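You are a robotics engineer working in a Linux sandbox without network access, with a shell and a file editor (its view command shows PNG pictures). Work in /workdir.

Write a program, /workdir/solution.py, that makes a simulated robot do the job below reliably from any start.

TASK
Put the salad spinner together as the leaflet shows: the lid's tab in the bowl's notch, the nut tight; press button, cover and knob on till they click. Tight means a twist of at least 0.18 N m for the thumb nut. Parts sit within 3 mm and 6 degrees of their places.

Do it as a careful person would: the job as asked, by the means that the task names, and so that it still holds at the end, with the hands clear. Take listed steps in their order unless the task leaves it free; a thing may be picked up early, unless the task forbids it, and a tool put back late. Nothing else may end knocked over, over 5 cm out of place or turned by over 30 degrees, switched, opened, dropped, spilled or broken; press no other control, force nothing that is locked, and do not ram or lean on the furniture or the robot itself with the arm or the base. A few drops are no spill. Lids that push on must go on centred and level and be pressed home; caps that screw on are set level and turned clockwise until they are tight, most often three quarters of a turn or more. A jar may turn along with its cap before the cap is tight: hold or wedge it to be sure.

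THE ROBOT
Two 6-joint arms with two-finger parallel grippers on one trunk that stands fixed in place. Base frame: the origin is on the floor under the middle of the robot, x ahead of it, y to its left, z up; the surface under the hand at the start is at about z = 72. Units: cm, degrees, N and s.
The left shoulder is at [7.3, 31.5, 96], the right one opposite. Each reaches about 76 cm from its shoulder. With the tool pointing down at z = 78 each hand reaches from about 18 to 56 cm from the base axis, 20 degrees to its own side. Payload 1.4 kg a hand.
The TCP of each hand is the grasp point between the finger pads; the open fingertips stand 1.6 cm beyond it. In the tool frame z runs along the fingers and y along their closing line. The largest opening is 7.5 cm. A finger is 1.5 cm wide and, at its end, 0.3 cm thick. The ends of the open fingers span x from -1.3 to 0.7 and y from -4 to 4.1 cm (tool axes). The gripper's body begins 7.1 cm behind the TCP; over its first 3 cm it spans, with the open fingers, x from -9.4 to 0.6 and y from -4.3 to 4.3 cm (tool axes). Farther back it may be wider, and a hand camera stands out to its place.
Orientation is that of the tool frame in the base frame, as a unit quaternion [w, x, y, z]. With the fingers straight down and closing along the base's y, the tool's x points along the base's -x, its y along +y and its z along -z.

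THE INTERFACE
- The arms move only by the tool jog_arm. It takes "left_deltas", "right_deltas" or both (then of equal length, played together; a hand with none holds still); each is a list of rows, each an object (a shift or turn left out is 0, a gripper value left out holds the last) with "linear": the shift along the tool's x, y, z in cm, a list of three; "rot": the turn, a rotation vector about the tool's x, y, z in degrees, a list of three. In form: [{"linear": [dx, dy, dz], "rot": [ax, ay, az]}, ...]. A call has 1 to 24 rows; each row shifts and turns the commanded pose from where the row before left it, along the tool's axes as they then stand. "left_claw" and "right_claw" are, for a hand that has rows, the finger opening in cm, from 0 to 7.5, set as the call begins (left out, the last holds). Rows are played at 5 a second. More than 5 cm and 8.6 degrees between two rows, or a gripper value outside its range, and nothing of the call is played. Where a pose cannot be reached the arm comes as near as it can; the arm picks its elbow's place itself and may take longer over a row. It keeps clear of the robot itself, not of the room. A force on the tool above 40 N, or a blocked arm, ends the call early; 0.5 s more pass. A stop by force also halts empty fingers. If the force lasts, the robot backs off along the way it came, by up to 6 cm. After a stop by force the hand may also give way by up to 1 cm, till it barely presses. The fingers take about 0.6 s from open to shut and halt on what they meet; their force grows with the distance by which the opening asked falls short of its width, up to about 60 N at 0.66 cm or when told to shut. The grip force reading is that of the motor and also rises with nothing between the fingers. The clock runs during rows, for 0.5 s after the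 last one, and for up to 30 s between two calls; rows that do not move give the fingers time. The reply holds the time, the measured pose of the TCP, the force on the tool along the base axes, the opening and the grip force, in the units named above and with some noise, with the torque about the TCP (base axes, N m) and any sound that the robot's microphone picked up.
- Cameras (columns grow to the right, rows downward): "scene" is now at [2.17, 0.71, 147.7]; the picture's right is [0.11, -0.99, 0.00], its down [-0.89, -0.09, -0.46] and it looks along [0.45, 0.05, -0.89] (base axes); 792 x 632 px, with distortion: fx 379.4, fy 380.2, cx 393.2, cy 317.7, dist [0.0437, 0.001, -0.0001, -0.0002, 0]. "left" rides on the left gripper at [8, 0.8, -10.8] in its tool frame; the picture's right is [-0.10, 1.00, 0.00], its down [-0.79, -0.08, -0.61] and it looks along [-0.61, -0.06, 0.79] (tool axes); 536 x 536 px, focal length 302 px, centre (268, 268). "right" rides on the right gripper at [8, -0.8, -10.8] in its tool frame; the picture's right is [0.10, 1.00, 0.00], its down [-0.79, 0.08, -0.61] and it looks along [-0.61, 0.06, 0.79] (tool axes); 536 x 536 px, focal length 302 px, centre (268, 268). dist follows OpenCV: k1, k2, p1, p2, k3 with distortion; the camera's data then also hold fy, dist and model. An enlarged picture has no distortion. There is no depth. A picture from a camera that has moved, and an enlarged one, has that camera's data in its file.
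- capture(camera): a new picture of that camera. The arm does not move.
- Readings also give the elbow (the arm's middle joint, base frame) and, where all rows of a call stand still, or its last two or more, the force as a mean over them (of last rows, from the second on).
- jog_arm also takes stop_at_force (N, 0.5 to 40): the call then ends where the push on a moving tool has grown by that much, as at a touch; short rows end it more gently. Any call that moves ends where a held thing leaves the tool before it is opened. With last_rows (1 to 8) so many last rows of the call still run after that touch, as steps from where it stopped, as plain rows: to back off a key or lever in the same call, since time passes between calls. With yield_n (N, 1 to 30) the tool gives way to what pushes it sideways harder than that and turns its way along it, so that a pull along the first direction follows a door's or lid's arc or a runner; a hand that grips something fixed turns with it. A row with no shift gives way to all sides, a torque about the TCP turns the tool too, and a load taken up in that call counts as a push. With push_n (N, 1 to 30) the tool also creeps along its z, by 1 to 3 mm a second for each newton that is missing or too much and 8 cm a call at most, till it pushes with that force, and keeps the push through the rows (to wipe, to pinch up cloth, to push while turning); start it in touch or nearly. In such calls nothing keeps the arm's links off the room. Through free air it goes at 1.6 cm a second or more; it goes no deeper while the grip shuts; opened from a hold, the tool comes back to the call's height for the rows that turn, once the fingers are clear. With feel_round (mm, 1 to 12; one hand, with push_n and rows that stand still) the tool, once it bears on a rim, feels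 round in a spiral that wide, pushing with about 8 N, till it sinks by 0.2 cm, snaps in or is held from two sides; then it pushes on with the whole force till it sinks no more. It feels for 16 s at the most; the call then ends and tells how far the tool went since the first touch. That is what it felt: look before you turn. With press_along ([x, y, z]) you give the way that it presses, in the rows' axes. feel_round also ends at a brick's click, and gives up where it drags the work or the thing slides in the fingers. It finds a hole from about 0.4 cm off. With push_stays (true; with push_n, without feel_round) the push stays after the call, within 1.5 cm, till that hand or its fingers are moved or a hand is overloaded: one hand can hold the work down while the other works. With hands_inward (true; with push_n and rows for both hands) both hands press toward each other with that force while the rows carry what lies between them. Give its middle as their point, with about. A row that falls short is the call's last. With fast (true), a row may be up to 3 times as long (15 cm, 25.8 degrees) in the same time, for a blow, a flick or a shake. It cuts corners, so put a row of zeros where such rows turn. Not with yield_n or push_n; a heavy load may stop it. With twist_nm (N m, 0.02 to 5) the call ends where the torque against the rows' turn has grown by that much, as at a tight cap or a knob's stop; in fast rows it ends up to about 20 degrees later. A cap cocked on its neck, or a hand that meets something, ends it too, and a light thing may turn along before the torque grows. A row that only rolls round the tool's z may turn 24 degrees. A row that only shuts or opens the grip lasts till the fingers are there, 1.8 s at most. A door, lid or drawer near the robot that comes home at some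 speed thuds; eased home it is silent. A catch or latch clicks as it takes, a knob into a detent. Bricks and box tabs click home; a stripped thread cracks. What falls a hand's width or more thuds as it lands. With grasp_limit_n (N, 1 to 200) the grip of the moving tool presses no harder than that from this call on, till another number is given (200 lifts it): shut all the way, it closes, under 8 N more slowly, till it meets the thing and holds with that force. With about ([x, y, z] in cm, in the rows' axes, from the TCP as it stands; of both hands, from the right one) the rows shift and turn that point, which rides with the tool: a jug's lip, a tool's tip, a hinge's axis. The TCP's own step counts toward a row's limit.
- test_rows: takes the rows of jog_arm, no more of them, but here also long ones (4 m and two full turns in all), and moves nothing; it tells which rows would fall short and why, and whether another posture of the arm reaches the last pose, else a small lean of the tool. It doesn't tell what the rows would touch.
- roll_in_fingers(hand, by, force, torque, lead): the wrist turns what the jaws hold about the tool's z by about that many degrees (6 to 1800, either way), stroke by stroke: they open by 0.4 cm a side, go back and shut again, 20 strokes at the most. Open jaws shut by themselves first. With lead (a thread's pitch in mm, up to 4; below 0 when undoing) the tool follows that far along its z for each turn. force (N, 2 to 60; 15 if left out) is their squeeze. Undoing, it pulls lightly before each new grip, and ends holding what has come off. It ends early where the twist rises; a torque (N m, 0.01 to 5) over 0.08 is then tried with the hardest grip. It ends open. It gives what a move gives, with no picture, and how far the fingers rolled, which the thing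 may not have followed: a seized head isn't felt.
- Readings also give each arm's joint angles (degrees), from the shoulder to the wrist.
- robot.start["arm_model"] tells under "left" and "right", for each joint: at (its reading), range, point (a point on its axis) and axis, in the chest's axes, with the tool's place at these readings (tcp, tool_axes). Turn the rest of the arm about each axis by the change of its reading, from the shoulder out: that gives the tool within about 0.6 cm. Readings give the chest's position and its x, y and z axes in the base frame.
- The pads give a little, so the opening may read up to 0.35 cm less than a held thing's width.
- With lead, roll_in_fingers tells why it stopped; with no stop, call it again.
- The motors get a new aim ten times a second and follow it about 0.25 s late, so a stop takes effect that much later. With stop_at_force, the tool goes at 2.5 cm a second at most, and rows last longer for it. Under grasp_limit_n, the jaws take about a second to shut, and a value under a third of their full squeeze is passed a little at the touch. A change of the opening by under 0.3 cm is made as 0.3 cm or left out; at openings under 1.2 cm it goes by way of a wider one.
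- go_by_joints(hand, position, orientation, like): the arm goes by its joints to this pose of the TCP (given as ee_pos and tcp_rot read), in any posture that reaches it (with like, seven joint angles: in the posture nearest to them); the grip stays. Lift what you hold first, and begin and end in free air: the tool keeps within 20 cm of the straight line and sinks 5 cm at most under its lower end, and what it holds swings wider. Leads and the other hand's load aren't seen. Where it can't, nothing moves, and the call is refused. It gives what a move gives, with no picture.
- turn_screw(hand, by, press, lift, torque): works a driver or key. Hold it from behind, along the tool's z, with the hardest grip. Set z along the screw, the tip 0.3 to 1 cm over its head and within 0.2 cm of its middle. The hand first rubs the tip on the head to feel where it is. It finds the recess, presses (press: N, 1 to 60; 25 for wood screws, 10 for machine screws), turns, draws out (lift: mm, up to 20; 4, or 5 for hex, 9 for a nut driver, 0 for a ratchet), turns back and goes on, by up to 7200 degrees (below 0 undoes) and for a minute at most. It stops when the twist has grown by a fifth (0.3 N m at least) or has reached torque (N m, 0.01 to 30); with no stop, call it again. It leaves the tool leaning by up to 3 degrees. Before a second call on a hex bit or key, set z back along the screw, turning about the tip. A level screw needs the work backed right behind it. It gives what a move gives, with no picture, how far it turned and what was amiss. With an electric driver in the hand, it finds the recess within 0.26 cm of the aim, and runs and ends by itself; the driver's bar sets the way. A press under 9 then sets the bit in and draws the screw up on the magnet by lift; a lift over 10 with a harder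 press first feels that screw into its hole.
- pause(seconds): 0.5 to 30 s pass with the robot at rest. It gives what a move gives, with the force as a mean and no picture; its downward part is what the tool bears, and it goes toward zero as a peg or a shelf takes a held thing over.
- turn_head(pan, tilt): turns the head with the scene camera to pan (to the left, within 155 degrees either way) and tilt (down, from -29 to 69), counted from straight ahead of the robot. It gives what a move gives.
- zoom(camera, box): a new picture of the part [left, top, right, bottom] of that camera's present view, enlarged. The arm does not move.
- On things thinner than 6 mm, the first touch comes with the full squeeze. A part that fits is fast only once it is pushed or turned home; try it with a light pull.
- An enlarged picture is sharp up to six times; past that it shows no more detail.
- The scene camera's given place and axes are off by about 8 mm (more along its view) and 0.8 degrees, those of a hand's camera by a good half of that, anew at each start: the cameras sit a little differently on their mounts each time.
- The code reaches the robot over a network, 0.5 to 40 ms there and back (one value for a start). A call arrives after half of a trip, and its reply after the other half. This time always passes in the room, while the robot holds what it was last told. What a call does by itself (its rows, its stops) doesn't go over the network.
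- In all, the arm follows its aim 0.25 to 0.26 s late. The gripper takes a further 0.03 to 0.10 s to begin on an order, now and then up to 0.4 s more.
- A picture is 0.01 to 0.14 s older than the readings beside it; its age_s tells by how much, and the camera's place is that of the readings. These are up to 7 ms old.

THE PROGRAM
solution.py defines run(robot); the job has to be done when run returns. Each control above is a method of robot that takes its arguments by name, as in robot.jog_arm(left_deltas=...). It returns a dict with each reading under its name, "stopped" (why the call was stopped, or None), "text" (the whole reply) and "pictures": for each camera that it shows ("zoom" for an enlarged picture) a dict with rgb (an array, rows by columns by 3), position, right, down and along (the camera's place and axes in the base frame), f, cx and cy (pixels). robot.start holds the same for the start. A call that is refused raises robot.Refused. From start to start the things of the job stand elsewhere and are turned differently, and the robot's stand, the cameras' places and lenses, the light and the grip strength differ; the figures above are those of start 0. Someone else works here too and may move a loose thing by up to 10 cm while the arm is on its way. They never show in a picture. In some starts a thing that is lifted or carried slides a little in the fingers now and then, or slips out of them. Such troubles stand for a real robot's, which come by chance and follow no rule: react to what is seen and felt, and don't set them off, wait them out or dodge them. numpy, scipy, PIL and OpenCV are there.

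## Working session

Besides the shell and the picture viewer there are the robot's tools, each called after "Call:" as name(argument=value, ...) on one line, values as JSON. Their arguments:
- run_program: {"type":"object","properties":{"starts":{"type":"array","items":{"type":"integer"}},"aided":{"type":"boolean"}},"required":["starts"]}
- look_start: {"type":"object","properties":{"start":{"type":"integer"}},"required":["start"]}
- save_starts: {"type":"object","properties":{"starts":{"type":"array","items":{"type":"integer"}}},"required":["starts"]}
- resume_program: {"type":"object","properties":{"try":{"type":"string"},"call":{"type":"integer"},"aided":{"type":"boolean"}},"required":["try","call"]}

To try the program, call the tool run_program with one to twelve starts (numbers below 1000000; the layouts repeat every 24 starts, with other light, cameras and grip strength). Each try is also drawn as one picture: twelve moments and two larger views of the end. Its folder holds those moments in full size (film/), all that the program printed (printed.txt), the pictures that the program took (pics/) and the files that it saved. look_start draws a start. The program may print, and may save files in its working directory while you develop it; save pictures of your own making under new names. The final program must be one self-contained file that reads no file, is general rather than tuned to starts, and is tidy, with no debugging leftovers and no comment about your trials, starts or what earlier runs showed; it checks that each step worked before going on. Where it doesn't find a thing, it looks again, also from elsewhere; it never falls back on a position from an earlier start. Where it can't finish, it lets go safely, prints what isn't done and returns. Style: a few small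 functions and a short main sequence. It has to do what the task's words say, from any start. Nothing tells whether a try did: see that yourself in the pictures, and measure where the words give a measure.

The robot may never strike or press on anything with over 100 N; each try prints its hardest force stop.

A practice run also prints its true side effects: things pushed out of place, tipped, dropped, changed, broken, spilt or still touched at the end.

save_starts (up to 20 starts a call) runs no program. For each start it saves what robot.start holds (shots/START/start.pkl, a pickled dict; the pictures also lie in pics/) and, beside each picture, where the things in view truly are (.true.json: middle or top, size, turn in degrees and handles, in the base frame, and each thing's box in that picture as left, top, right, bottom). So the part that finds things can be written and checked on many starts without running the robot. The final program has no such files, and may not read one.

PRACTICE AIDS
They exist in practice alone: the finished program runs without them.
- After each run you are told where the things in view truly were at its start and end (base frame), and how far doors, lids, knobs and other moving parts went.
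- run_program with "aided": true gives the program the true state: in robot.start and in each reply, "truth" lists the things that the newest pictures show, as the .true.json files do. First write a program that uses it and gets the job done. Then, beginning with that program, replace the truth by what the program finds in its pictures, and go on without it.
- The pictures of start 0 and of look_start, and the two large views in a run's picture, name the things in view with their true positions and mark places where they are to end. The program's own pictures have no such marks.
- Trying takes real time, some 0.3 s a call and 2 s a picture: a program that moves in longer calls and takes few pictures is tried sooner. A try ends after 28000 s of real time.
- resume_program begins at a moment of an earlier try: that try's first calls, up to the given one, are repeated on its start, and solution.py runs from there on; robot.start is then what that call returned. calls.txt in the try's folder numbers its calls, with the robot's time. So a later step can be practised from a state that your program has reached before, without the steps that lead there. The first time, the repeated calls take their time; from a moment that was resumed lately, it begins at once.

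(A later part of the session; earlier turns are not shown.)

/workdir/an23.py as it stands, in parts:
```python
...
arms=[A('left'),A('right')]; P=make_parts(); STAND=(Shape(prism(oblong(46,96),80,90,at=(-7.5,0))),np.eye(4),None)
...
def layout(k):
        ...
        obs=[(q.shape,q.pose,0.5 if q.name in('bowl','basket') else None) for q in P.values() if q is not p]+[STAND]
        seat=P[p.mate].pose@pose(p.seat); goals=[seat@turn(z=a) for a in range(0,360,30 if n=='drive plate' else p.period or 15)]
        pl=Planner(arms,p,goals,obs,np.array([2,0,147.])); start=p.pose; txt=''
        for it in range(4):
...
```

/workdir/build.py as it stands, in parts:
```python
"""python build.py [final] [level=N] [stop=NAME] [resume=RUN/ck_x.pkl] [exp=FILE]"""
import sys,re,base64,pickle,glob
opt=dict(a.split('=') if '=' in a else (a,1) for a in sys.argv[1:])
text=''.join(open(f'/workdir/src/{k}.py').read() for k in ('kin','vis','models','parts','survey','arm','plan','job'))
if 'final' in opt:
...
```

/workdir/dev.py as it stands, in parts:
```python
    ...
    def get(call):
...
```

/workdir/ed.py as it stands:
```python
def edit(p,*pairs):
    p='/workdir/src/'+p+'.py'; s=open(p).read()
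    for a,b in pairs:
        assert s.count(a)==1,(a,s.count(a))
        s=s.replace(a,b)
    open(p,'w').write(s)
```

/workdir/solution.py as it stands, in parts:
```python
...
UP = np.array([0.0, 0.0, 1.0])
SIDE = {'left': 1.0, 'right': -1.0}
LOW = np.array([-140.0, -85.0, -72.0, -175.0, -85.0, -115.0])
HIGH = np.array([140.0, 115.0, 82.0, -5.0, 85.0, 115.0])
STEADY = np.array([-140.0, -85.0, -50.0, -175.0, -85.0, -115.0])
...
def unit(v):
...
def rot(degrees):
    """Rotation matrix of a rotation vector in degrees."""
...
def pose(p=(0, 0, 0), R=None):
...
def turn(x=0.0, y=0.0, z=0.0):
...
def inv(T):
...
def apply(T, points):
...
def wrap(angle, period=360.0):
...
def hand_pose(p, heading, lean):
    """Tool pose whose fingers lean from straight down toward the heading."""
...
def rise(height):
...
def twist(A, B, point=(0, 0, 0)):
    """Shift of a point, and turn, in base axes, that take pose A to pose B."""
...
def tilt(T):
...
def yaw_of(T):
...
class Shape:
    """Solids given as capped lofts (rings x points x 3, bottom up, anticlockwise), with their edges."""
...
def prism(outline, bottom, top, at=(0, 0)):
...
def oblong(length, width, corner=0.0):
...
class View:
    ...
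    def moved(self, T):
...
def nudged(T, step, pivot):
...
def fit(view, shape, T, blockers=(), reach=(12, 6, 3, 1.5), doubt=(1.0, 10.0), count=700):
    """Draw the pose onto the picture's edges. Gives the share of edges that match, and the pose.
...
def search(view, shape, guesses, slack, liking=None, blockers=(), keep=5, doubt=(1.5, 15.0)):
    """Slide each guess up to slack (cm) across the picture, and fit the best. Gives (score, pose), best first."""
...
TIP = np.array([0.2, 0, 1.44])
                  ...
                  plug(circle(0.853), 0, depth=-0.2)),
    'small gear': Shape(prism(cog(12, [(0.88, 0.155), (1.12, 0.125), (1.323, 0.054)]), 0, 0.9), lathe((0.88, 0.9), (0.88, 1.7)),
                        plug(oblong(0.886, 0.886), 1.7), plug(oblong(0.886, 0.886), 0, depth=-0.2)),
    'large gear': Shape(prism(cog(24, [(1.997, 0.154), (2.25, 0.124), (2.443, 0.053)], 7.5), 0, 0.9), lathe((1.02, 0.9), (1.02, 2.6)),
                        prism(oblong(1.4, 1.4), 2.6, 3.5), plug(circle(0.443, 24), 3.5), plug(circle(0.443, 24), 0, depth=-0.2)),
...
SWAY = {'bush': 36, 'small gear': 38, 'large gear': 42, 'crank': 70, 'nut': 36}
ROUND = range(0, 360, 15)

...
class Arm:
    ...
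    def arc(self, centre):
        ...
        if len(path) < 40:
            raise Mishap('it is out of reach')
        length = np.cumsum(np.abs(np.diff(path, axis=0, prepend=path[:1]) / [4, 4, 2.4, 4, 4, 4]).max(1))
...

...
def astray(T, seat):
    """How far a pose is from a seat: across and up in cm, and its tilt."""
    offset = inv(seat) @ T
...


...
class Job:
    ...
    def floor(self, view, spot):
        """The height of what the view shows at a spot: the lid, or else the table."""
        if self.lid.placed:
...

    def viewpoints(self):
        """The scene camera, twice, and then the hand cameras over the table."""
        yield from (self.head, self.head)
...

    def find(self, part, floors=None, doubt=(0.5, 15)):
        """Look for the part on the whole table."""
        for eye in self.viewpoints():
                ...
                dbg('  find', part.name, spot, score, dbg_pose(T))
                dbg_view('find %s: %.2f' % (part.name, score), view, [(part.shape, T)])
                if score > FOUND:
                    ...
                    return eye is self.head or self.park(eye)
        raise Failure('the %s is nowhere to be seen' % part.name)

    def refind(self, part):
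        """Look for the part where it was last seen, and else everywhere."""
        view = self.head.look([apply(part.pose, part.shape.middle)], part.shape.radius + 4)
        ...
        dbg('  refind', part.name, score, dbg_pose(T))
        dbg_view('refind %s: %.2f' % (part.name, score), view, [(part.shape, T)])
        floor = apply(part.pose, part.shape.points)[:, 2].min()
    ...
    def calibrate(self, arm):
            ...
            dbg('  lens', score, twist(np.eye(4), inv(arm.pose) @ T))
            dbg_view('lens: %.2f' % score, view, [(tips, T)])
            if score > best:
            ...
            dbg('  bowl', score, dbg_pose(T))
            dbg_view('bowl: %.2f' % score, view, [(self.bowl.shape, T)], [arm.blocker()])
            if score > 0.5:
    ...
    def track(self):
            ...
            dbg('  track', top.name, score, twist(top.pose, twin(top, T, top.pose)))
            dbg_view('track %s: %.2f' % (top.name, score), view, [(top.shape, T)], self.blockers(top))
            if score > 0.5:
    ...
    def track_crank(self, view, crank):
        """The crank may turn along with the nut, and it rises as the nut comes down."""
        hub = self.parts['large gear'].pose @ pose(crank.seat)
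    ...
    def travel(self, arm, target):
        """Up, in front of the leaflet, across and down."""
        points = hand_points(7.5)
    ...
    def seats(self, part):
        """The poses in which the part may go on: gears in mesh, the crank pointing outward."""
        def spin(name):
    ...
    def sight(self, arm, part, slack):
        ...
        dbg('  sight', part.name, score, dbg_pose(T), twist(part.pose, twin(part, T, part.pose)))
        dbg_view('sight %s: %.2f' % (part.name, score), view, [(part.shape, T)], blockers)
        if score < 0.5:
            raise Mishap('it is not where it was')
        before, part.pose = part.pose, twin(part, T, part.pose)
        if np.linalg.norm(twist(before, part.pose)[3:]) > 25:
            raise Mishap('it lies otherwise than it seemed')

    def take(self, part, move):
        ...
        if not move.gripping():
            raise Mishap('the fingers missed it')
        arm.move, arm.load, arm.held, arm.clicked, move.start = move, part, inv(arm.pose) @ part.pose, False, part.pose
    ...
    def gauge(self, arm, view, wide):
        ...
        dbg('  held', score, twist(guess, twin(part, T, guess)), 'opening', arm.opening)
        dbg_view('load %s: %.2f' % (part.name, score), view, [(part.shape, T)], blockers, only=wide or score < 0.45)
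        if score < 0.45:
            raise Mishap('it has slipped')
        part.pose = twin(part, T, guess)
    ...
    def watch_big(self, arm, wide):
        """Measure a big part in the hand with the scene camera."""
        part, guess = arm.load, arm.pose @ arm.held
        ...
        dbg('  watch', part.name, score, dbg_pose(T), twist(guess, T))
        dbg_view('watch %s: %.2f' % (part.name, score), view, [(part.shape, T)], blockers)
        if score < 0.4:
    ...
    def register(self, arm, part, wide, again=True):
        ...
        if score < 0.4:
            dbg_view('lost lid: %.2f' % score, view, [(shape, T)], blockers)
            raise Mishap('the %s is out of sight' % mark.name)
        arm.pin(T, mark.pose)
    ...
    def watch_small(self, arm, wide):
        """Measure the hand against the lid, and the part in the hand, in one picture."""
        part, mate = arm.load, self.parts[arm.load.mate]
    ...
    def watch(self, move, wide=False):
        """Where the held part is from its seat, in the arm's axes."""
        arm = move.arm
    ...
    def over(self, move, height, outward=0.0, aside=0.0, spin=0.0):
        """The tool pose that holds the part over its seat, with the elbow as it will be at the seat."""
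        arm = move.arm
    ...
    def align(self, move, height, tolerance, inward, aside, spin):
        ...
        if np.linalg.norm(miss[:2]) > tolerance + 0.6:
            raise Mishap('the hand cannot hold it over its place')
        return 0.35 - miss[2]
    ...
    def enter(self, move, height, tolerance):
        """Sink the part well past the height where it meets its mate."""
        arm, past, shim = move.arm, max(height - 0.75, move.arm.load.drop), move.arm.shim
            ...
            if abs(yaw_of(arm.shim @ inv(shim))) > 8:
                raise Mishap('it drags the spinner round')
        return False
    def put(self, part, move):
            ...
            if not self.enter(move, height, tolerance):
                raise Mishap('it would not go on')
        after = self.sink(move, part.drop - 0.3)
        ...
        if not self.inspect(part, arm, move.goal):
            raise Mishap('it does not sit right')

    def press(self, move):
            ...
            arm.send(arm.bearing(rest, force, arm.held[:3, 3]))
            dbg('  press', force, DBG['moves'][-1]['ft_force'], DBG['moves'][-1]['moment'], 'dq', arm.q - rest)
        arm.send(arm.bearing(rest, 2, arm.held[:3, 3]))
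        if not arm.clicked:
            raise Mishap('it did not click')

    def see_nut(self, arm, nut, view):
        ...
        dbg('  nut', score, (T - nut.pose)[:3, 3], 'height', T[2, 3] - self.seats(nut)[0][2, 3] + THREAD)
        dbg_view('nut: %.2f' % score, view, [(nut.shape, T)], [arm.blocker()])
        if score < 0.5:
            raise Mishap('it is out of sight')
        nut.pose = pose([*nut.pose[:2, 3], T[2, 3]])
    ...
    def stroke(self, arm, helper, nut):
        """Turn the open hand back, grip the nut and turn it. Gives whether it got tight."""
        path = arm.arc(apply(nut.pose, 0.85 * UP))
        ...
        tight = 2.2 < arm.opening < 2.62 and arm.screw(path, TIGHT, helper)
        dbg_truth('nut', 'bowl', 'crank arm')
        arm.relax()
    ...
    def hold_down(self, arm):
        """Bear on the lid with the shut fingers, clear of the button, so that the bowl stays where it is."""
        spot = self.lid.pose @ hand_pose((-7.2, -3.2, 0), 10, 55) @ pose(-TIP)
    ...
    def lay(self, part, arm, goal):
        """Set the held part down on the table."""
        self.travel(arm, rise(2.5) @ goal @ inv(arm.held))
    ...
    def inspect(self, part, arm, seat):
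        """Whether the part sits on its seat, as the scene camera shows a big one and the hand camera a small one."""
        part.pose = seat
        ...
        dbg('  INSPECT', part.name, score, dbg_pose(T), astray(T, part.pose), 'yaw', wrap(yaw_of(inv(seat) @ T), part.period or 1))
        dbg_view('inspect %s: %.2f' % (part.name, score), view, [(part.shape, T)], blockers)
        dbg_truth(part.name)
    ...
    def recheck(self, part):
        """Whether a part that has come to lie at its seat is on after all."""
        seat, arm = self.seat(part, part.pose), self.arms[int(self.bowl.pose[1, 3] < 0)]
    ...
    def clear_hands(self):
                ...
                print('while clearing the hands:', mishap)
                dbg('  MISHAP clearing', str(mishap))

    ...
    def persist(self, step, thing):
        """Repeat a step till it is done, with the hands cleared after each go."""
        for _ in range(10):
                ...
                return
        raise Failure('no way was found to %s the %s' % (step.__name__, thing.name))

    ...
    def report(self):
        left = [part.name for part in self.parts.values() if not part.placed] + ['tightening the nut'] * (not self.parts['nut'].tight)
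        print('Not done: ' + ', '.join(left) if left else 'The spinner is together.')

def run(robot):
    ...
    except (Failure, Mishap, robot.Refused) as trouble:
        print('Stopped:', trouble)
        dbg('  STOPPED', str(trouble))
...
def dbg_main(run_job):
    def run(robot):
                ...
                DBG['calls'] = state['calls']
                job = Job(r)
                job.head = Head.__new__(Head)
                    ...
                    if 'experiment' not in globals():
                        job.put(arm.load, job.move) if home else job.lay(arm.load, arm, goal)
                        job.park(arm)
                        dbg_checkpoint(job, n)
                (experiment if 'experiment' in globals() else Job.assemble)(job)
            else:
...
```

```bash
cd /workdir && cat > src/scene.py <<'E'


# ---------------------------------------------------------------- the scene

STAND = Shape(prism(oblong(50, 96), 74, 96, at=(-7, 0)))
TABLE_CORNERS = (28, 64, TABLE), (28, -64, TABLE), (80, 0, TABLE)
# Shares of matching edges: enough to look no further, and enough if nothing fits better.
SURE, LIKELY = 0.68, 0.6
# Till the nut holds it down, the crank tips by its own weight.
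TIPPED = [rise(0.67 * share) @ turn(y=17 * share) for share in (0, 0.5, 1)]
# Once pressed on, these count as pieces of the lid's shape.
ON_LID = ('button', 'cover')


def astray(T, seat):
    """How far a pose is from a seat: across and up in cm, and its tilt."""
    offset = inv(seat) @ T
    return np.array([np.linalg.norm(offset[:2, 3]), abs(offset[2, 3]), tilt(offset)])


class Scene:
    """The robot and the parts, as far as they are known."""

    def __init__(self, robot):
        self.robot, self.head, self.facing = robot, None, None
        self.arms = [Arm(robot, side) for side in SIDE]
        self.parts = make_parts()
        self.bowl, self.lid, self.crank = self.parts['bowl'], self.parts['lid'], self.parts['crank']
        self.bowl.placed = True
        dbg_begin(self)

    def others(self, part):
        return [other for other in self.parts.values() if other is not part and other.pose is not None]

    def blockers(self, part):
        """What may hide some of the part: not the clear bowl, nor what lies under it or is a piece of the lid."""
        def hides(other):
            under = other.big and part.big and part.placed
            if other is self.bowl or other.placed and (under or other.name in ON_LID):
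                return False
            return np.linalg.norm((other.pose - part.pose)[:2, 3]) < other.shape.radius + part.shape.radius + 6

        near = [(other.shape, other.pose) for other in self.others(part) if hides(other)]
        return near + [arm.blocker() for arm in self.arms if not arm.parked]

    # ------------------------------------------------------------ finding things

    def floor(self, view, spot):
        """The height of what the view shows at a spot: the lid, or else the table."""
        if self.lid.placed:
            centre = self.lid.pose[:3, 3]
            if np.linalg.norm((view.seen_at(spot, centre[2] + 1) - centre)[:2]) < 10:
                return centre[2]
        return TABLE + 0.4

    def viewpoints(self):
        """The scene camera, twice, and then the hand cameras over the table."""
        yield from (self.head, self.head)
        for arm in self.arms:
            for x, y, heading in ((34, 46, 30), (30, 30, 0), (34, 12, -30)):
                self.travel(arm, hand_pose((x, y * SIDE[arm.side], 98), heading * SIDE[arm.side], 0))
                yield arm
            self.park(arm)

    def spy(self, eye, part, floors, doubt):
        """The best fit of the part to the patches of its colour that this camera shows, as (score, pose)."""
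        wide, best = eye.look(TABLE_CORNERS, 0), (0.0, None)
        for spot in blobs(wide, part, self.others(part))[:8]:
            view, floor = eye.look([spot], part.shape.radius + 4), self.floor(wide, spot)
            score, T = locate(view, part, spot, floors or (floor,), doubt)
            dbg('  find', part.name, spot, score, dbg_pose(T))
            dbg_view('find %s: %.2f' % (part.name, score), view, [(part.shape, T)])
            best = max(best, (score, grounded(view, part, T, floor)), key=first)
            if score > SURE:
                break
        return best

    def find(self, part, floors=None, doubt=(0.5, 15)):
        """Look for the part on the whole table."""
        for eye in self.viewpoints():
            score, T = self.spy(eye, part, floors, doubt)
            if score > LIKELY:
                part.pose = T
                if eye is not self.head:
                    self.park(eye)
                return
        raise Failure('the %s is nowhere to be seen' % part.name)

    def refind(self, part):
        """Look for the part where it was last seen, and else everywhere."""
        view = self.head.look([part.middle()], part.shape.radius + 4)
        score, T = match(view, part, [part.pose], 2.0, (0.5, 8), self.blockers(part), False)
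        dbg('  refind', part.name, score, dbg_pose(T))
        dbg_view('refind %s: %.2f' % (part.name, score), view, [(part.shape, T)])
        floor = part.points()[:, 2].min()
        if score > SURE:
            part.pose = grounded(view, part, T, floor if floor > 77 else TABLE + 0.4)
        else:
            self.find(part)

    def survey(self):
        """Find all parts; the three big ones, which lie flat on boards, tell how the scene camera is off."""
        for arm in self.arms:
            self.park(arm)
        self.head = Head(self.robot)
        big = [self.parts[name] for name in ('basket', 'drive plate', 'lid')]
        for part in big:
            self.find(part, (71.5, 73, 74.5), (2, 10))
        eye, up = self.head.pose[:3, 3], unit(np.median([part.pose[:3, 2] for part in big], axis=0))
        level = pose(eye, rot(np.degrees(np.cross(up, UP)))) @ pose(-eye)
        boards = np.array([(level @ part.pose)[2, 3] for part in big]) - [0, 1.02, 1.12]
        for thing in big + [self.head]:
            thing.pose = rise(BOARD - np.median(boards)) @ level @ thing.pose
        self.find(self.bowl, (TABLE,), (0.15, 0.3))
        self.facing = yaw_of(self.bowl.pose)
        for part in sorted(self.parts.values(), key=lambda part: -part.shape.radius):
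            if not part.big:
                self.find(part)

    # ------------------------------------------------------------ following the spinner

    def track(self):
        """Follow the spinner, by its uppermost big part, if it has been shifted or turned."""
        top = [part for part in self.parts.values() if part.big and part.placed][-1]
        doubt = (1, 1, 0.03, 0.3, 0.3, 4)
        for slack, sweep, blockers in ((1.0, 20, self.blockers(top)), (12.0, 90, ())):
            guesses = [top.pose @ turn(z=a) for a in (range(-sweep, sweep + 1, 5) if top is self.lid else [0])]
            view = self.head.look(top.points(), slack + 1.5)
            score, T = match(view, top, guesses, slack, doubt, blockers, top is not self.lid)
            if abs(T[2, 3] - top.pose[2, 3]) > 0.4:
                level = pose(view.seen_at(T[:3, 3], top.pose[2, 3])) @ turn(z=yaw_of(T))
                score, T = fit(view, top.shape, level, blockers, (6, 3, 1.8), doubt)
            dbg('  track', top.name, score, twist(top.pose, top.twin(T, top.pose)))
            dbg_view('track %s: %.2f' % (top.name, score), view, [(top.shape, T)], self.blockers(top))
            if score > 0.5:
                return self.follow(view, top, T)

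    def follow(self, view, top, T):
        """Move all that is put together along with its uppermost big part; only the lid turns the rest."""
        spin = wrap(yaw_of(inv(top.pose) @ T), top.period or 1)
        shift = pose([*T[:2, 3], 0]) @ turn(z=spin * (top is self.lid)) @ pose([*-top.pose[:2, 3], 0])
        for part in self.parts.values():
            if part.placed:
                part.pose = shift @ part.pose
        if top is not self.lid:
            top.pose = top.pose @ turn(z=spin)
            self.bowl.pose = mark_turn(view, self.bowl.pose)
            dbg('  mark', dbg_pose(self.bowl.pose))
        if self.crank.placed:
            self.track_crank(view)

    def track_crank(self, view):
        """The crank may turn along with the nut, and it rises as the nut comes down."""
        hub = self.parts['large gear'].pose @ pose(self.crank.seat)
        guesses = [hub @ turn(z=a) @ T for a in range(0, 360, 10) for T in TIPPED]
        score, T = match(view, self.crank, guesses, 0.5, (0.2, 5), self.blockers(self.crank))
        dbg('  crank', score, dbg_pose(T), astray(T, hub))
        if score > 0.5:
            self.crank.pose = T if tilt(T) > 3 else hub @ turn(z=yaw_of(inv(hub) @ T))

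    def register(self, arm, part, wide, again=True):
        """Take the hand's bearings from the lid, or close to the knob from the crank. Gives its view of the part."""
        mark = self.crank if part.name == 'knob' and not wide else self.lid
        view = arm.look(part.points(), 20 if wide else 3.5 if mark is self.lid else 5)
        shape, blockers = mark.shape, self.blockers(mark)
        score, T = fit(view, shape, mark.pose, blockers, (12, 6, 3, 1.5), (0.5, 2) if wide else (0.2, 0.25))
        if wide or score < 0.5:
            guesses = [mark.pose @ turn(z=a) for a in ((0, -8, 8) if wide else (0,))]
            score, T = max([(score, T)] + search(view, shape, guesses, 2.5, None, blockers, doubt=(1, 3)), key=first)
            score, T = polish(view, shape, T, blockers, (0.5, 2))
        dbg('  lid', score, twist(mark.pose, T))
        if score < 0.48 and again and not wide:
            self.register(arm, part, True)
            return self.register(arm, part, False, False)
        if score < 0.4:
            dbg_view('lost lid: %.2f' % score, view, [(shape, T)], blockers)
            raise Mishap('the %s is out of sight' % mark.name)
        arm.pin(T, mark.pose)
        return view.moved(mark.pose @ inv(T))

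    # ------------------------------------------------------------ moving about

    def travel(self, arm, target):
        """Up, in front of the leaflet, across and down."""
        points = hand_points(7.5)
        if arm.load:
            points = np.r_[points, np.pad(apply(arm.held, arm.load.shape.points), ((0, 0), (0, 1)))]
        top = max((part.points()[:, 2].max() for part in self.others(arm.load)), default=90)

        def raised(T):
            lowest = (apply(T, points[:, :3])[:, 2] - points[:, 3] / 2).min()
            return arm.within(rise(max(0, top + 3 - lowest)) @ T, -52)

        def drawn(T):
            return pose([min(0, 67 - apply(T, points[:, :3])[:, 0].max()), 0, 0]) @ raised(T)

        ends = np.clip(arm.joints(np.array([drawn(arm.pose), drawn(target)])), LOW, HIGH)
        across = [drawn(arm.place(q)) for q in np.linspace(*ends, 2 + int(np.ptp(ends, axis=0).max() / 25))]
        near = np.linalg.norm((target - arm.pose)[:2, 3]) < 3
        arm.go(*([] if near else [raised(arm.pose), *across, raised(target)]), target)

    def park(self, arm):
        arm.unpin()
        self.travel(arm, arm.place(np.array([50 * SIDE[arm.side], 0, 0, -10, 0, 0])))
        arm.parked = True

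    def seats(self, part):
        """The poses in which the part may go on: gears in mesh, the crank pointing outward."""
        def spin(name):
            return yaw_of(inv(self.bowl.pose) @ self.parts[name].pose)

        spins = np.arange(0.0, 360, 30 if part.name == 'drive plate' else part.period or 15)
        if part.name == 'large gear':
            spins -= wrap(spin('small gear'), 30) / 2
        if part is self.crank:
            spins -= 90 * round(spin('large gear') / 90)
        return [self.parts[part.mate].pose @ pose(part.seat) @ turn(z=a) for a in spins]

    def seat(self, part, like):
        return min(self.seats(part), key=lambda T: abs(yaw_of(inv(like) @ T)))

    def spots(self, part):
        return free_spots(self.head.look(TABLE_CORNERS, 0), part, self.others(part))

    def planner(self, part, goals):
        things = [(other.shape, other.pose, WALLS.get(other.name)) for other in self.others(part)]
        return Planner(self.arms, part, goals, things + [(STAND, np.eye(4), None)], self.head.pose[:3, 3])

    def plan(self, part):
        """The move that takes the part to its seat, or first to where it can be taken better."""
        planner = self.planner(part, self.seats(part))
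        move = planner.direct(part.pose)
        if not part.big and (not move or move.cost > 3):
            move = planner.detour(part.pose, self.spots(part), move.cost if move else planner.plenty + 25) or move
        if not move:
            raise Mishap('it is out of reach')
        dbg('  plan', part.name, move.arm.side, 'home' if move.home else 'to ' + dbg_pose(move.goal), 'cost', move.cost, 'q', move.arm.joints(part.pose @ move.grip), move.arm.joints(move.goal @ move.grip), 'grip', move.grip[:3, 3])
        return move


# ---------------------------------------------------------------- getting to know the arms

def find_lens(arm):
    """The hand camera's pose in the tool frame, from the fingers that it shows, as (score, pose)."""
    tips = fingertips(7.5)
    view = arm.look(apply(arm.pose, tips.points), 1.5)
    score, T = search(view, tips, [arm.pose], 1.5, doubt=(0.5, 0.3))[0]
    dbg('  lens', score, twist(np.eye(4), inv(arm.pose) @ T))
    dbg_view('lens: %.2f' % score, view, [(tips, T)])
    return score, inv(T) @ arm.pose @ arm.lens


def learn_from(bowl, arm):
    """Correct the arm's offsets from the bowl, if its camera shows that clearly."""
    view = arm.look(bowl.points(), 5)
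    score, T = search(view, bowl.shape, [bowl.pose], 5, blockers=[arm.blocker()], doubt=(3, 8))[0]
    score, T = polish(view, bowl.shape, T, [arm.blocker()], (2, 5))
    dbg('  bowl', score, dbg_pose(T))
    dbg_view('bowl: %.2f' % score, view, [(bowl.shape, T)], [arm.blocker()])
    if score > 0.5:
        arm.learn(T, bowl.pose)


def calibrate(scene, arm):
    """Look at the fingers and the bowl from three sides. Gives whether the bowl was seen, and stood still."""
    arm.offsets, arm.doubt, before = np.zeros(9), arm.DOUBT, scene.bowl.pose
    way = unit(np.r_[before[:2, 3] - [6, 30 * SIDE[arm.side]], 0])
    heading, best = np.degrees(np.arctan2(way[1], way[0])), (0, arm.lens)
    for back, height, lean, swing in ((10, 22, 10, 0), (4, 20, 25, 15), (2, 18, 35, -15)):
        scene.travel(arm, arm.within(hand_pose(before[:3, 3] + height * UP - back * way, heading + swing, lean), -35))
        best = max(best, find_lens(arm), key=first)
        arm.lens = best[1]
        learn_from(scene.bowl, arm)
    scene.park(arm)
    scene.track()
    return arm.offsets.any() and astray(scene.bowl.pose, before)[0] < 0.5
E
cat > src/job.py <<'E'


# ---------------------------------------------------------------- measuring with the hand at work

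def sight(scene, arm, part, slack):
    """Refine the pose of a loose part with the hand camera."""
    view, blockers = arm.look(part.points(), slack + 0.5), scene.blockers(part)
    score, T = match(view, part, [part.pose], slack, (slack / 2, 8), blockers)
    dbg('  sight', part.name, score, dbg_pose(T), twist(part.pose, part.twin(T, part.pose)))
    dbg_view('sight %s: %.2f' % (part.name, score), view, [(part.shape, T)], blockers)
    if score < 0.5:
        raise Mishap('it is not where it was')
    before, part.pose = part.pose, part.twin(T, part.pose)
    if np.linalg.norm(twist(before, part.pose)[3:]) > 25:
        raise Mishap('it lies otherwise than it seemed')


def gauge(scene, arm, view, wide):
    """Measure how a small part sits in the fingers."""
    part = arm.load
    guess = part.pose = arm.pose @ arm.held
    blockers = scene.blockers(part)
    score, T = fit(view, part.shape, guess, blockers, (6, 3, 1.5), (0.05, 2))
    if wide or score < 0.85 * arm.clarity:
        guesses = [guess @ turn(z=a) for a in (range(-12, 13, 6) if part.period else [0])]
        score, T = max((score, T), match(view, part, guesses, 0.8, (0.4, 8), blockers, False), key=first)
        arm.clarity = score if wide else max(score, 0.93 * arm.clarity)
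    dbg('  held', score, twist(guess, part.twin(T, guess)), 'opening', arm.opening)
    dbg_view('load %s: %.2f' % (part.name, score), view, [(part.shape, T)], blockers, only=wide or score < 0.45)
    if score < 0.45:
        raise Mishap('it has slipped')
    part.pose = part.twin(T, guess)
    arm.held = inv(arm.pose) @ part.pose


def watch_big(scene, arm, wide):
    """Measure a big part in the hand with the scene camera."""
    part, guess = arm.load, arm.pose @ arm.held
    view, blockers = scene.head.look(apply(guess, part.shape.points), 1.5), [arm.blocker(0.5)]
    score, T = fit(view, part.shape, guess, blockers, (20, 12, 6, 3, 1.8), (0.5, 2))
    if wide or score < 0.85 * arm.clarity:
        score, T = max((score, T), match(view, part, [guess], 2.5, (1.0, 6), blockers, False), key=first)
        arm.clarity = score
    T = part.twin(T, guess)
    dbg('  watch', part.name, score, dbg_pose(T), twist(guess, T))
    dbg_view('watch %s: %.2f' % (part.name, score), view, [(part.shape, T)], blockers)
    if score < 0.4:
        raise Mishap('it has slipped')
    arm.pin(pose(guess[:3, 3]), pose(T[:3, 3]))
    arm.held = inv(arm.pose) @ T


def watch_small(scene, arm, wide):
    """Measure the hand against the lid, and the part in the hand, in one picture."""
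    part, crank = arm.load, scene.crank
    part.pose = arm.pose @ arm.held
    view = scene.register(arm, part, wide)
    if not wide:
        gauge(scene, arm, view, False)
    elif part.mate == crank.name:
        score, T = fit(view, crank.shape, crank.pose, scene.blockers(crank), (12, 6, 3, 1.5), (0.2, 3))
        dbg('  mate', score, twist(crank.pose, T))
        crank.pose = T if score > 0.45 else crank.pose
    dbg_view('held %s' % part.name, view, [(part.shape, arm.pose @ arm.held)] + scene.blockers(part)[:-1], [arm.blocker()])


def watch(scene, move, wide=False):
    """Where the held part is from its seat, in the arm's axes."""
    arm = move.arm
    if not move.gripping():
        raise Mishap('it has slipped out')
    (watch_big if arm.load.big else watch_small)(scene, arm, wide)
    arm.load.pose = arm.pose @ arm.held
    move.goal = scene.seat(arm.load, move.goal)
    return -arm.error(move.goal @ inv(arm.held), arm.held[:3, 3])


def inspect(scene, part, arm, seat):
    """Whether the part sits on its seat, as the scene camera shows a big one and the hand camera a small one."""
    part.pose = seat
    view = scene.head.look(part.points(), 1.5) if part.big else scene.register(arm, part, False)
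    places, blockers = [seat @ T for T in (TIPPED if part is scene.crank else [turn()])], scene.blockers(part)
    score, T = match(view, part, places, 1.0, (0.5, 5), blockers, part.big)
    part.pose = min(places, key=lambda place: astray(T, place)[2])
    dbg('  INSPECT', part.name, score, dbg_pose(T), astray(T, part.pose), 'yaw', wrap(yaw_of(inv(seat) @ T), part.period or 1))
    dbg_view('inspect %s: %.2f' % (part.name, score), view, [(part.shape, T)], blockers)
    dbg_truth(part.name)
    limits = (0.6, 0.15, 0.8) if part.big else (0.3, 0.25, 8)
    part.placed = bool(score > 0.4 and np.all(astray(T, part.pose) < limits))
    if not part.placed:
        part.pose = T
    elif part.name in ('small gear', 'large gear'):
        part.pose = part.pose @ turn(z=wrap(yaw_of(inv(part.pose) @ T), part.period))
    return part.placed


# ---------------------------------------------------------------- taking and setting down

def take(scene, part, move):
    """Come down on the part, looking again at each stage, grip it and lift it."""
    arm = move.arm
    arm.grip(7.5)
    scene.travel(arm, rise(6) @ part.pose @ move.grip)
    sight(scene, arm, part, 2.5)
    arm.grip(move.width + 1.8)
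    arm.go(rise(2.5) @ part.pose @ move.grip)
    sight(scene, arm, part, 0.8)
    arm.settle(rise(2.0) @ part.pose @ move.grip, [0.2, 0.15, 0.5, 2, 2, 2], tries=3)
    arm.slide(rise(0.3) @ part.pose @ move.grip)
    sight(scene, arm, part, 0.4)
    arm.settle(part.pose @ move.grip, [0.15, 0.12, 0.1, 2.5, 2.5, 2.5], tries=4)
    dbg('  at grip', arm.error(part.pose @ move.grip))
    arm.relax()
    arm.grip(0)
    dbg('  gripped', arm.opening, 'want', move.width, arm.error(part.pose @ move.grip))
    if not move.gripping():
        raise Mishap('the fingers missed it')
    arm.move, arm.load, arm.held, arm.clicked, move.start = move, part, inv(arm.pose) @ part.pose, False, part.pose
    (arm.go if move.start[2, 3] < 78 else arm.slide)(rise(4) @ arm.pose)
    if not part.big:
        gauge(scene, arm, arm.look(apply(arm.pose @ arm.held, part.shape.points), 1.1), True)


def lay(scene, arm, goal):
    """Set the held part down on the table."""
    scene.travel(arm, rise(2.5) @ goal @ inv(arm.held))
    arm.touch_down(rise(-2.5) @ goal @ inv(arm.held))
    arm.load.pose = arm.pose @ arm.held
    dbg('  laid', dbg_pose(arm.load.pose), 'lowest', arm.load.points()[:, 2].min())
    arm.let_go(1.2)


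def put_back(scene, arm):
    """Set down what the hand holds, unless that has slipped out or is fast on the spinner."""
    part, move = arm.load, arm.move
    # Fingers that have just lost a part may be closing on the shaft under it.
    arm.grip(0)
    offset = astray(arm.pose @ arm.held, move.goal)
    part.fast = arm.clicked or part.name == 'nut' and np.all(offset < (0.4, 0.3, 10))
    if part.fast or not move.gripping():
        return arm.let_go(1.2)
    if offset[0] < 1.5:
        arm.slide(rise(4) @ arm.pose, free=False)
    arm.unpin()
    lay(scene, arm, move.start if move.start[2, 3] < 78 else resting(part, turn(), *scene.spots(part)[0][:2], BOARD))


def clear_hands(scene):
    """Empty both hands and park them."""
    for arm in scene.arms * 3:
        try:
            if arm.load and arm.shut:
                put_back(scene, arm)
            elif arm.load or arm.shut:
                arm.let_go(1.2)
            if not arm.parked:
                scene.park(arm)
        except Mishap as mishap:
            print('While clearing the hands:', mishap)
            dbg('  MISHAP clearing', str(mishap))


# ---------------------------------------------------------------- putting a part on

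CLICKING = ('button', 'cover', 'knob')
# Where to aim next if a part does not go on: cm inward, cm aside, and the turn as a multiple of its play.
AIMS = [(0, 0, 0), (0.06, 0, 0), (0.03, 0.04, 1), (0.03, -0.04, -1), (0.15, 0, 2), (-0.06, 0, -2), (0.06, 0.08, 0),
        (0.06, -0.08, 0), (0.25, 0, 3), (0, 0, -3)]


def over(move, height, outward=0.0, aside=0.0, spin=0.0):
    """The tool pose that holds the part over its seat, with the elbow as it will be at the seat."""
    arm, point = move.arm, move.arm.held[:3, 3]
    q = np.clip(arm.joints(move.goal @ turn(z=spin) @ inv(arm.held)), STEADY, HIGH)
    T = arm.place(arm.lifted(q, point, height))
    return pose(move.goal[:3, 3] + rot([0, 0, q[0]]) @ [outward, aside, height] - apply(T, point)) @ T


def align(scene, move, height, tolerance, inward, aside, spin):
    """Hold the part where the shoulder's arc will bring it down on its place. Gives how far it is over the height."""
    arm, part, point = move.arm, move.arm.load, move.arm.held[:3, 3]
    # A hand that leans outward slides outward as it bears down, so it starts a little inward.
    lean = np.clip((arm.pose[:3, 2] @ arm.radial())[0] / 0.3, 0, 1)
    slant, play = 1.2 if part.shape.radius > 4 else 2.5, np.clip(2 * part.play, 0.6, 1.2) if part.period else 8
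    limits = np.array([max(tolerance, 0.08 * lean), tolerance, max(tolerance, 0.2), slant, slant, play])
    arm.slide(over(move, height + 0.55, spin=spin), point, free=False)
    slope = np.divide(*arm.jacobian(point)[[0, 2], 1])
    for step in range(10):
        watch(scene, move)
        target = over(move, height + 0.35, 0.35 * slope - 0.04 * lean - inward, aside, spin)
        miss = arm.error(target, point)
        miss[0] -= slope * miss[2]
        dbg('  align', -miss)
        off = np.abs(miss) > 1.3 * limits
        # Only the jerky joints can take out a tilt, so the position must give way for that.
        leeway = 0.25 if step < 6 and off[3:5].any() else 0
        if not off.any() or not arm.nudge(target, np.maximum(limits, leeway), point):
            break
    if np.linalg.norm(miss[:2]) > tolerance + 0.6:
        raise Mishap('the hand cannot hold it over its place')
    return 0.35 - miss[2]


def sink(scene, move, height):
    """Lower the part to this height over its seat, if it goes easily. Gives where it then is."""
    arm, point = move.arm, move.arm.held[:3, 3]
    for _ in range(4):
        excess = -arm.error(over(move, height), point)[2]
        if excess > 0.1 and move.gripping():
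            arm.step(arm.lifted(arm.q, point, -min(excess + 0.1, 1)) - arm.q, free=False)
    return watch(scene, move)


def enter(scene, move, height, tolerance):
    """Sink the part well past the height where it meets its mate."""
    arm, past, shim = move.arm, max(height - 0.75, move.arm.load.drop), move.arm.shim
    for inward, aside, spin in AIMS:
        gap = align(scene, move, height, tolerance, inward, aside, spin * arm.load.play)
        arm.peck(gap, gap + min(0.4, height - past), arm.held[:3, 3])
        after = sink(scene, move, past)
        if past + 0.2 <= after[2] < height - 0.3:
            after = sink(scene, move, past)
        dbg('  PECK', arm.load.name, height, 'to', after)
        if after[2] < past + 0.2 and np.linalg.norm(after[:2]) < tolerance + 0.35:
            return
        if abs(yaw_of(arm.shim @ inv(shim))) > 8:
            raise Mishap('it drags the spinner round')
    raise Mishap('it would not go on')


def press(arm):
    """Bear down on the held part, harder and harder, till it clicks."""
    rest = arm.q
    for force in range(3, 31, 3):
        if not arm.clicked:
            arm.send(arm.bearing(rest, force, arm.held[:3, 3]))
            dbg('  press', force, DBG['moves'][-1]['ft_force'], DBG['moves'][-1]['moment'], 'dq', arm.q - rest)
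    arm.send(arm.bearing(rest, 2, arm.held[:3, 3]))
    if not arm.clicked:
        raise Mishap('it did not click')


def put(scene, part, move):
    """Bring the held part down on its seat, let go, and see that it sits right."""
    arm, height = move.arm, part.gates[0][0]
    scene.travel(arm, over(move, height + 1.5))
    watch(scene, move, wide=True)
    arm.settle(over(move, height + 1.2), (0.3, 0.3, 0.4, 0.6, 0.6, 0.6), arm.held[:3, 3], 3)
    for gate in part.gates:
        enter(scene, move, *gate)
    sink(scene, move, part.drop - 0.3)
    dbg('  down', -arm.error(move.goal @ inv(arm.held), arm.held[:3, 3]))
    dbg_checkpoint(scene, 'down ' + part.name, move)
    if part.name in CLICKING:
        press(arm)
    part.fast = arm.clicked or part.name == 'nut'
    arm.let_go(0.4 if part.name == 'basket' else 1.0)
    if part.big:
        scene.park(arm)
    if not inspect(scene, part, arm, move.goal):
        raise Mishap('it does not sit right')


def recheck(scene, part):
    """Whether a part that has come to lie at its seat is on after all."""
    seat, arm = scene.seat(part, part.pose), scene.arms[int(scene.bowl.pose[1, 3] < 0)]
    if np.any(astray(part.pose, seat) > (1.2, 1.5, 25)) or part.name in CLICKING and not part.fast:
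        return False
    if part.fast:
        part.pose, part.placed = seat, True
        return True
    if not part.big:
        scene.travel(arm, hand_pose(scene.lid.pose[:3, 3] + (-2, 0, 10), -35 * SIDE[arm.side], 35))
        scene.register(arm, part, True)
    return inspect(scene, part, arm, seat)


def better_stand(scene):
    """A pose for the spinner, if it has come far round or the hands would hardly reach the cover's seat."""
    lid, cover = scene.lid, scene.parts['cover']

    def effort(T):
        hands = T @ pose(cover.seat) @ cover.grips[0]
        return 0 if cover.placed else min(awkwardness(arm, hands).min() for arm in scene.arms)

    goals = [(pose(lid.pose[:3, 3] - (back, 0, 0)) @ turn(z=scene.facing + a), back / 2 + abs(a) / 25)
             for back in (0, 2, 4) for a in range(-15, 16, 5)]
    goal = min(goals, key=lambda item: effort(item[0]) + item[1])[0]
    needed = effort(lid.pose) > max(3.2, effort(goal) + 1) or abs(wrap(yaw_of(lid.pose) - scene.facing)) > 22
    dbg('  swivel', needed, effort(lid.pose), effort(goal), dbg_pose(goal))
    return goal if needed else None


def swivel(scene, goal):
    """Slide the spinner to this pose by the boss on its lid. Gives whether a hand could get at that."""
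    lid, planner = scene.lid, scene.planner(scene.lid, [goal])
    planner.ranks = np.where(planner.widths > 2, 0, np.inf)
    move = planner.direct(lid.pose)
    if not move:
        return False
    arm, way = move.arm, twist(lid.pose, goal)
    dbg('  swivel', arm.side, move.cost, move.grip[:3, 3], arm.joints(lid.pose @ move.grip))
    arm.grip(move.width + 1.8)
    scene.travel(arm, rise(6) @ lid.pose @ move.grip)
    for height in (2.5, 0.3):
        scene.register(arm, lid, True)
        arm.slide(rise(height) @ lid.pose @ move.grip)
    scene.register(arm, lid, True)
    arm.settle(lid.pose @ move.grip, [0.15, 0.12, 0.15, 2.5, 2.5, 2.5], tries=4)
    arm.relax()
    arm.grip(0)
    dbg('  gripped', arm.opening, 'want', move.width, arm.error(lid.pose @ move.grip))
    if move.gripping():
        path = arm.joints(np.array([nudged(arm.pose, way * share, lid.pose[:3, 3]) for share in np.linspace(0, 1, 9)]))
        for q in path[1:]:
            arm.send(arm.bearing(q, 3, TIP, path[-1] - path[0]))
            dbg('  slid', arm.q - q, DBG['moves'][-1]['ft_force'])
    arm.let_go(1.2)
    return True


def mount(scene, part):
    """One go at getting the part onto its seat. Gives whether it is on."""
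    scene.refind(part)
    stand = better_stand(scene) if scene.lid.placed else None
    if stand is not None and swivel(scene, stand) or recheck(scene, part):
        return part.placed
    clear_hands(scene)
    move = scene.plan(part)
    try:
        take(scene, part, move)
        dbg_checkpoint(scene, 'held ' + part.name, move)
        if move.home:
            put(scene, part, move)
        else:
            lay(scene, move.arm, move.goal)
    except Mishap:
        part.shun(move.grip)
        raise
    return part.placed


# ---------------------------------------------------------------- tightening the nut

# The reading of the torque includes up to 0.2 N m of the joints' friction.
TIGHT = 0.42


def see_nut(scene, arm, nut, view):
    """Find the nut on the axle, and take the hand's bearings from it. Gives how far it has still to go down."""
    score, T = match(view, nut, [nut.pose], 1.0, (0.5, 0.5), [arm.blocker()])
    dbg('  nut', score, (T - nut.pose)[:3, 3], 'height', T[2, 3] - scene.seats(nut)[0][2, 3] + THREAD)
    dbg_view('nut: %.2f' % score, view, [(nut.shape, T)], [arm.blocker()])
    if score < 0.5:
        raise Mishap('it is out of sight')
    nut.pose = pose([*nut.pose[:2, 3], T[2, 3]])
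    arm.pin(pose(T[:3, 3]), nut.pose)
    return T[2, 3] - scene.seats(nut)[0][2, 3] + THREAD


def stroke(scene, arm, helper, nut):
    """Turn the open hand back, grip the nut and turn it. Gives whether it got tight."""
    path = arm.arc(apply(nut.pose, 0.85 * UP))
    arm.go(*map(arm.place, path[:np.abs(path - arm.q)[:, 5].argmin() + 1:9][::-1]))
    see_nut(scene, arm, nut, arm.look(nut.points(), 1.5))
    path = arm.arc(apply(nut.pose, 0.85 * UP))
    arm.settle(arm.place(path[0]), (0.2, 0.12, 0.2, 3, 3, 3), TIP, 4)
    arm.relax()
    dbg('     at', len(path), arm.error(arm.place(path[0]), TIP)[:3], 'shim', apply(arm.shim, nut.pose[:3, 3]) - nut.pose[:3, 3])
    if np.abs(arm.error(arm.place(path[0]), TIP)[:3]).max() > 0.35:
        return False
    arm.grip(0, 200)
    tight = 2.2 < arm.opening < 2.62 and arm.screw(path, TIGHT, helper)
    dbg_truth('nut', 'bowl', 'crank arm')
    arm.relax()
    arm.grip(4.2)
    return tight


def hold_down(scene, arm):
    """Bear on the lid with the shut fingers, clear of the button, so that the bowl stays where it is."""
    spot = scene.lid.pose @ hand_pose((-7.2, -3.2, 0), 10, 55) @ pose(-TIP)
    arm.grip(0)
    scene.travel(arm, rise(6) @ spot)
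    scene.register(arm, scene.lid, True)
    arm.slide(rise(1.2) @ spot, TIP)
    arm.touch_down(rise(-1.5) @ spot)
    rest = arm.q
    dbg('  touched', arm.error(spot, TIP))
    for force in (5, 10, 15):
        arm.send(arm.bearing(rest, force, TIP))
        dbg('  hold', force, DBG['moves'][-1]['ft_force'], arm.error(spot, TIP))


def tighten(scene, nut):
    """Turn the nut till the twist stops it; at the next go, see that it is down. Gives whether it is."""
    helper, arm = scene.arms
    if not nut.tight:
        hold_down(scene, helper)
    path = arm.arc(apply(nut.pose, 3.5 * UP))
    arm.grip(4.2)
    scene.travel(arm, arm.place(path[len(path) // 2]))
    scene.register(arm, nut, True)
    height = see_nut(scene, arm, nut, scene.register(arm, nut, False))
    if nut.tight:
        nut.tight = height < 0.15
        return nut.tight
    arm.slide(rise(-2.65) @ arm.pose, TIP)
    nut.tight = any(stroke(scene, arm, helper, nut) for _ in range(40))
    return False


# ---------------------------------------------------------------- the job

def persist(scene, step, thing):
    """Repeat a step till it is done, with the hands cleared after each go."""
    for _ in range(10):
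        done = False
        try:
            scene.track()
            done = step(scene, thing)
        except Mishap as mishap:
            print('The %s: %s. Trying again.' % (thing.name, mishap))
            dbg('  MISHAP', thing.name, str(mishap))
        clear_hands(scene)
        if done:
            return
    raise Failure('no way was found to %s the %s' % (step.__name__, thing.name))


def assemble(scene):
    for part in scene.parts.values():
        if not part.placed:
            persist(scene, mount, part)
            dbg_checkpoint(scene, part.name)
        if part.name in ON_LID:
            scene.lid.shape = Shape(*scene.lid.shape.lofts, *[piece + part.seat for piece in part.shape.lofts])
        if part.name == 'nut' and not part.tight:
            persist(scene, tighten, part)
            dbg_checkpoint(scene, 'tight')


def report(scene):
    left = [part.name for part in scene.parts.values() if not part.placed]
    if not scene.parts['nut'].tight:
        left.append('tightening the nut')
    print('Not done: ' + ', '.join(left) if left else 'The spinner is together.')


def run(robot):
    scene = Scene(robot)
    try:
        scene.survey()
        for arm in scene.arms:
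            persist(scene, calibrate, arm)
        dbg_checkpoint(scene, 'survey')
        assemble(scene)
    except (Failure, Mishap, robot.Refused) as trouble:
        print('Stopped:', trouble)
        dbg('  STOPPED', str(trouble))
        clear_hands(scene)
    report(scene)
E
python - <<'E'
from ed import edit
edit('parts',("ROUND = range","# The thickness of the hollow parts.\nWALLS = {'bowl': 0.5, 'basket': 0.5}\nROUND = range"))
edit('debug',("job = Job(r)","job = Scene(r)"),("job.put(arm.load, job.move) if home else job.lay(arm.load, arm, goal)","put(job, arm.load, job.move) if home else lay(job, arm, goal)"),
("else Job.assemble)(job)","else assemble)(job)"))
s=open('build.py').read().replace("'plan','job'","'plan','scene','job'"); open('build.py','w').write(s)
E
cat > lint.py <<'E'
"""undefined / unused names and long lines in the final build"""
import ast,builtins,symtable,re
src=open('/workdir/solution.py').read(); tree=ast.parse(src); top=symtable.symtable(src,'s','exec')
G={s.get_name() for s in top.get_symbols() if s.is_assigned() or s.is_imported() or s.is_namespace()}
def walk(t):
    for s in t.get_symbols():
        if s.is_global() and s.is_referenced() and s.get_name() not in G and not hasattr(builtins,s.get_name()): print('undefined',t.get_name(),s.get_name())
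        if t.get_type()=='function' and s.is_local() and not s.is_referenced() and not s.get_name().startswith(('_','.')) and not any(s.get_name() in [x.get_name() for x in c.get_symbols()] for c in t.get_children()): print('unused',t.get_name(),s.get_name())
    for c in t.get_children(): walk(c)
walk(top)
defs={n.name for n in ast.walk(tree) if isinstance(n,(ast.FunctionDef,ast.ClassDef))}|G
for d in sorted(defs):
    if len(re.findall(r'\b%s\b'%d,src))<2 and d not in('run','__init__'): print('never used',d)
attrs={n.attr for n in ast.walk(tree) if isinstance(n,ast.Attribute) and isinstance(n.ctx,ast.Store)}|defs
print('foreign attrs',sorted({n.attr for n in ast.walk(tree) if isinstance(n,ast.Attribute) and isinstance(n.value,ast.Name) and n.value.id in('self','scene','arm','part','move','lid','nut','view','other','planner','top','crank','bowl','helper')}-attrs))
for i,l in enumerate(src.splitlines(),1):
    if len(l)>120: print('long',i,len(l),l.strip()[:60])
print(len(src.splitlines()),'lines')
E
python build.py final && python lint.py; sed -i 's/pl=Planner/pl=Planner/' an23.py; (time python an23.py) 2>&1 | cut -c1-170
```

```text
unused loft at
unused lathe n
unused oblong arcs
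unused edge_offsets line
unused edge_maps clarity
unused edge_maps angle
unused search doubt
unused search reach
unused __init__ self
unused attitudes spins
unused shun ranks
unused make_parts z
unused within inward
unused jacobian point
unused note_lag learnt
unused arc centre
unused hand_points shares
unused hand_points rings
unused holding poses
unused squeeze self
unused others part
unused blockers hides
unused swivel way
foreign attrs ['DOUBT', 'JERK', 'STIFFNESS', 'SUBSETS']
1876 lines
 0 y  8   2s basket=r40/40:0.2 cover=l45/45:5.8 knob=l42/-40(11)>r39/40:0.0
 1 y  3   3s basket=r35/35:0.1 cover=l50/50:5.5 crank=r0/0(7)>l40/40:0.9 knob=l47/-40(inf)>r40/40:0.0
 2 y  3   5s basket=r35/35:0.1 bush=l2/-29(6)>l29/29:0.3 cover=l10/10(inf)>r50/50:4.9 crank=r0/0(3)>r29/29:0.6 knob=l9/-19(12)>l-41/45:1.7
 3 y -2   6s basket=r29/29:0.1 smallg=l5/-19(13)>l35/35:0.1 cover=r-35/-35:6.5 crank=r0/0(6)>r25/25:0.8 knob=l43/-40(inf)>r40/40:0.1
 4 y -7   2s basket=r25/25:0.0 cover=r-19/-19:5.7 knob=l38/40(inf)>r-41/45:1.4
 5 y  3   4s basket=r35/35:0.1 bush=l5/-29(6)>l29/29:0.3 cover=l50/50:5.6 crank=r19/0(8)>l40/40:0.9 knob=l42/-40(6)>r39/40:0.0
 6 y -2   2s basket=r29/29:0.1 cover=r-30/-35:5.7 crank=r25/25:2.8 knob=l45/-40(inf)>r39/40:0.1
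 7 y-12   3s basket=r19/19:0.0 cover=r-17/-14:5.0 nut=r21/-10(5)>r25/25:0.0 knob=l38/40(inf)>r-41/45:1.4
 8 y-12   4s basket=r19/19:0.0 lid=l40/40:2.9 largeg=l0/0(5)>r19/19:0.0 cover=l40/40(19)>r-24/-25:4.8 knob=l38/40(inf)>r-41/45:1.4
 9 y  8   3s basket=r40/40:0.2 cover=l45/45:5.1 crank=r0/0(inf)>l40/40:1.2 knob=l39/40(inf)>r-41/45:1.4
10 y -2   5s basket=r30/29:0.0 bush=l-3/-29(15)>l35/35:0.3 button=l-30/50(inf)>l-33/40:0.1 cover=l9/0(11)>r50/50:4.1 crank=r0/0(4)>r25/25:0.5 knob=l45/-40(inf)>r39/40:0.1
11 y -2   3s basket=r30/29:0.1 cover=r-5/0(7)>r50/50:4.0 crank=r0/0(6)>r25/25:0.8 knob=l-37/50:4.4
12 y  8  18s basket=r40/40:0.2 smallg=l-25/-19(inf)>l48/-30(inf)>l24/25:0.3 cover=l-35/-35:5.9 crank=r0/0(15)>l35/35:0.7 knob=l20/-19(34)>r46/-40(3)>r34/35:0.0
13 y -2   3s basket=r29/29:0.0 cover=l33/29(7)>r50/50:4.6 crank=r0/0(4)>r25/25:0.8 nut=r31/0(6)>r29/29:0.0 knob=l37/40(inf)>r-41/45:1.4
14 y-12   1s basket=r19/19:0.0 cover=r-17/-25:4.0 knob=l38/40(inf)>r-41/45:1.4
15 y-12   8s basket=r19/19:0.0 bush=l11/-29(4)>r40/40:0.6 largeg=l0/0(6)>r20/19:0.0 button=l-34/50(inf)>l-33/40:0.1 cover=r-26/-25:4.9 crank=r0/0(5)>r19/19:1.0 knob=l42/4
16 y  3   2s basket=r35/35:0.1 cover=l13/10(7)>l50/50:4.2 knob=l-13/-9(9)>l-41/45:1.1
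17 y -2   2s basket=r25/25:0.1 cover=r3/0(7)>r50/50:4.0 nut=r24/-10(6)>r30/29:0.0 knob=l43/-40(inf)>r40/40:0.1
18 y -2   6s basket=r29/29:0.0 smallg=l43/9(13)>l35/35:0.3 cover=r45/45:5.9 crank=r10/0(5)>r25/25:0.6 knob=l46/-40(inf)>r39/40:0.1
19 y -7   6s basket=r25/25:0.0 lid=l50/50:2.2 bush=l34/10(inf)>l40/40:0.3 cover=r-19/-19(6)>r45/45:3.8 crank=r0/0(6)>r19/19:0.8 nut=r18/-10(5)>r25/25:0.0 knob=l41/40(inf)
20 y -7   2s basket=r25/25:0.0 drivep=r55/55:3.4 cover=r-40/-40:7.8 nut=r17/-10(5)>r25/25:0.0 knob=l-37/40(7)>r25/25:0.0
21 y  8   3s basket=r40/40:0.2 cover=r-13/-10(7)>l44/45:4.4 crank=r0/0(9)>r35/35:1.1 knob=l45/-40(7)>r39/40:0.0
22 y  3   2s basket=r35/35:0.1 cover=r50/50:5.2 nut=r16/-10(8)>r35/35:0.0 knob=l40/40(23)>r-36/50:2.1
23 y  3   4s basket=r35/35:0.1 bush=l1/-29(6)>l29/29:0.3 cover=r35/29(inf)>l49/50:4.8 crank=r0/0(7)>r29/29:1.1 knob=l21/40(17)>r-36/50:2.1

real	0m52.160s
user	1m36.383s
sys	0m2.593s
```

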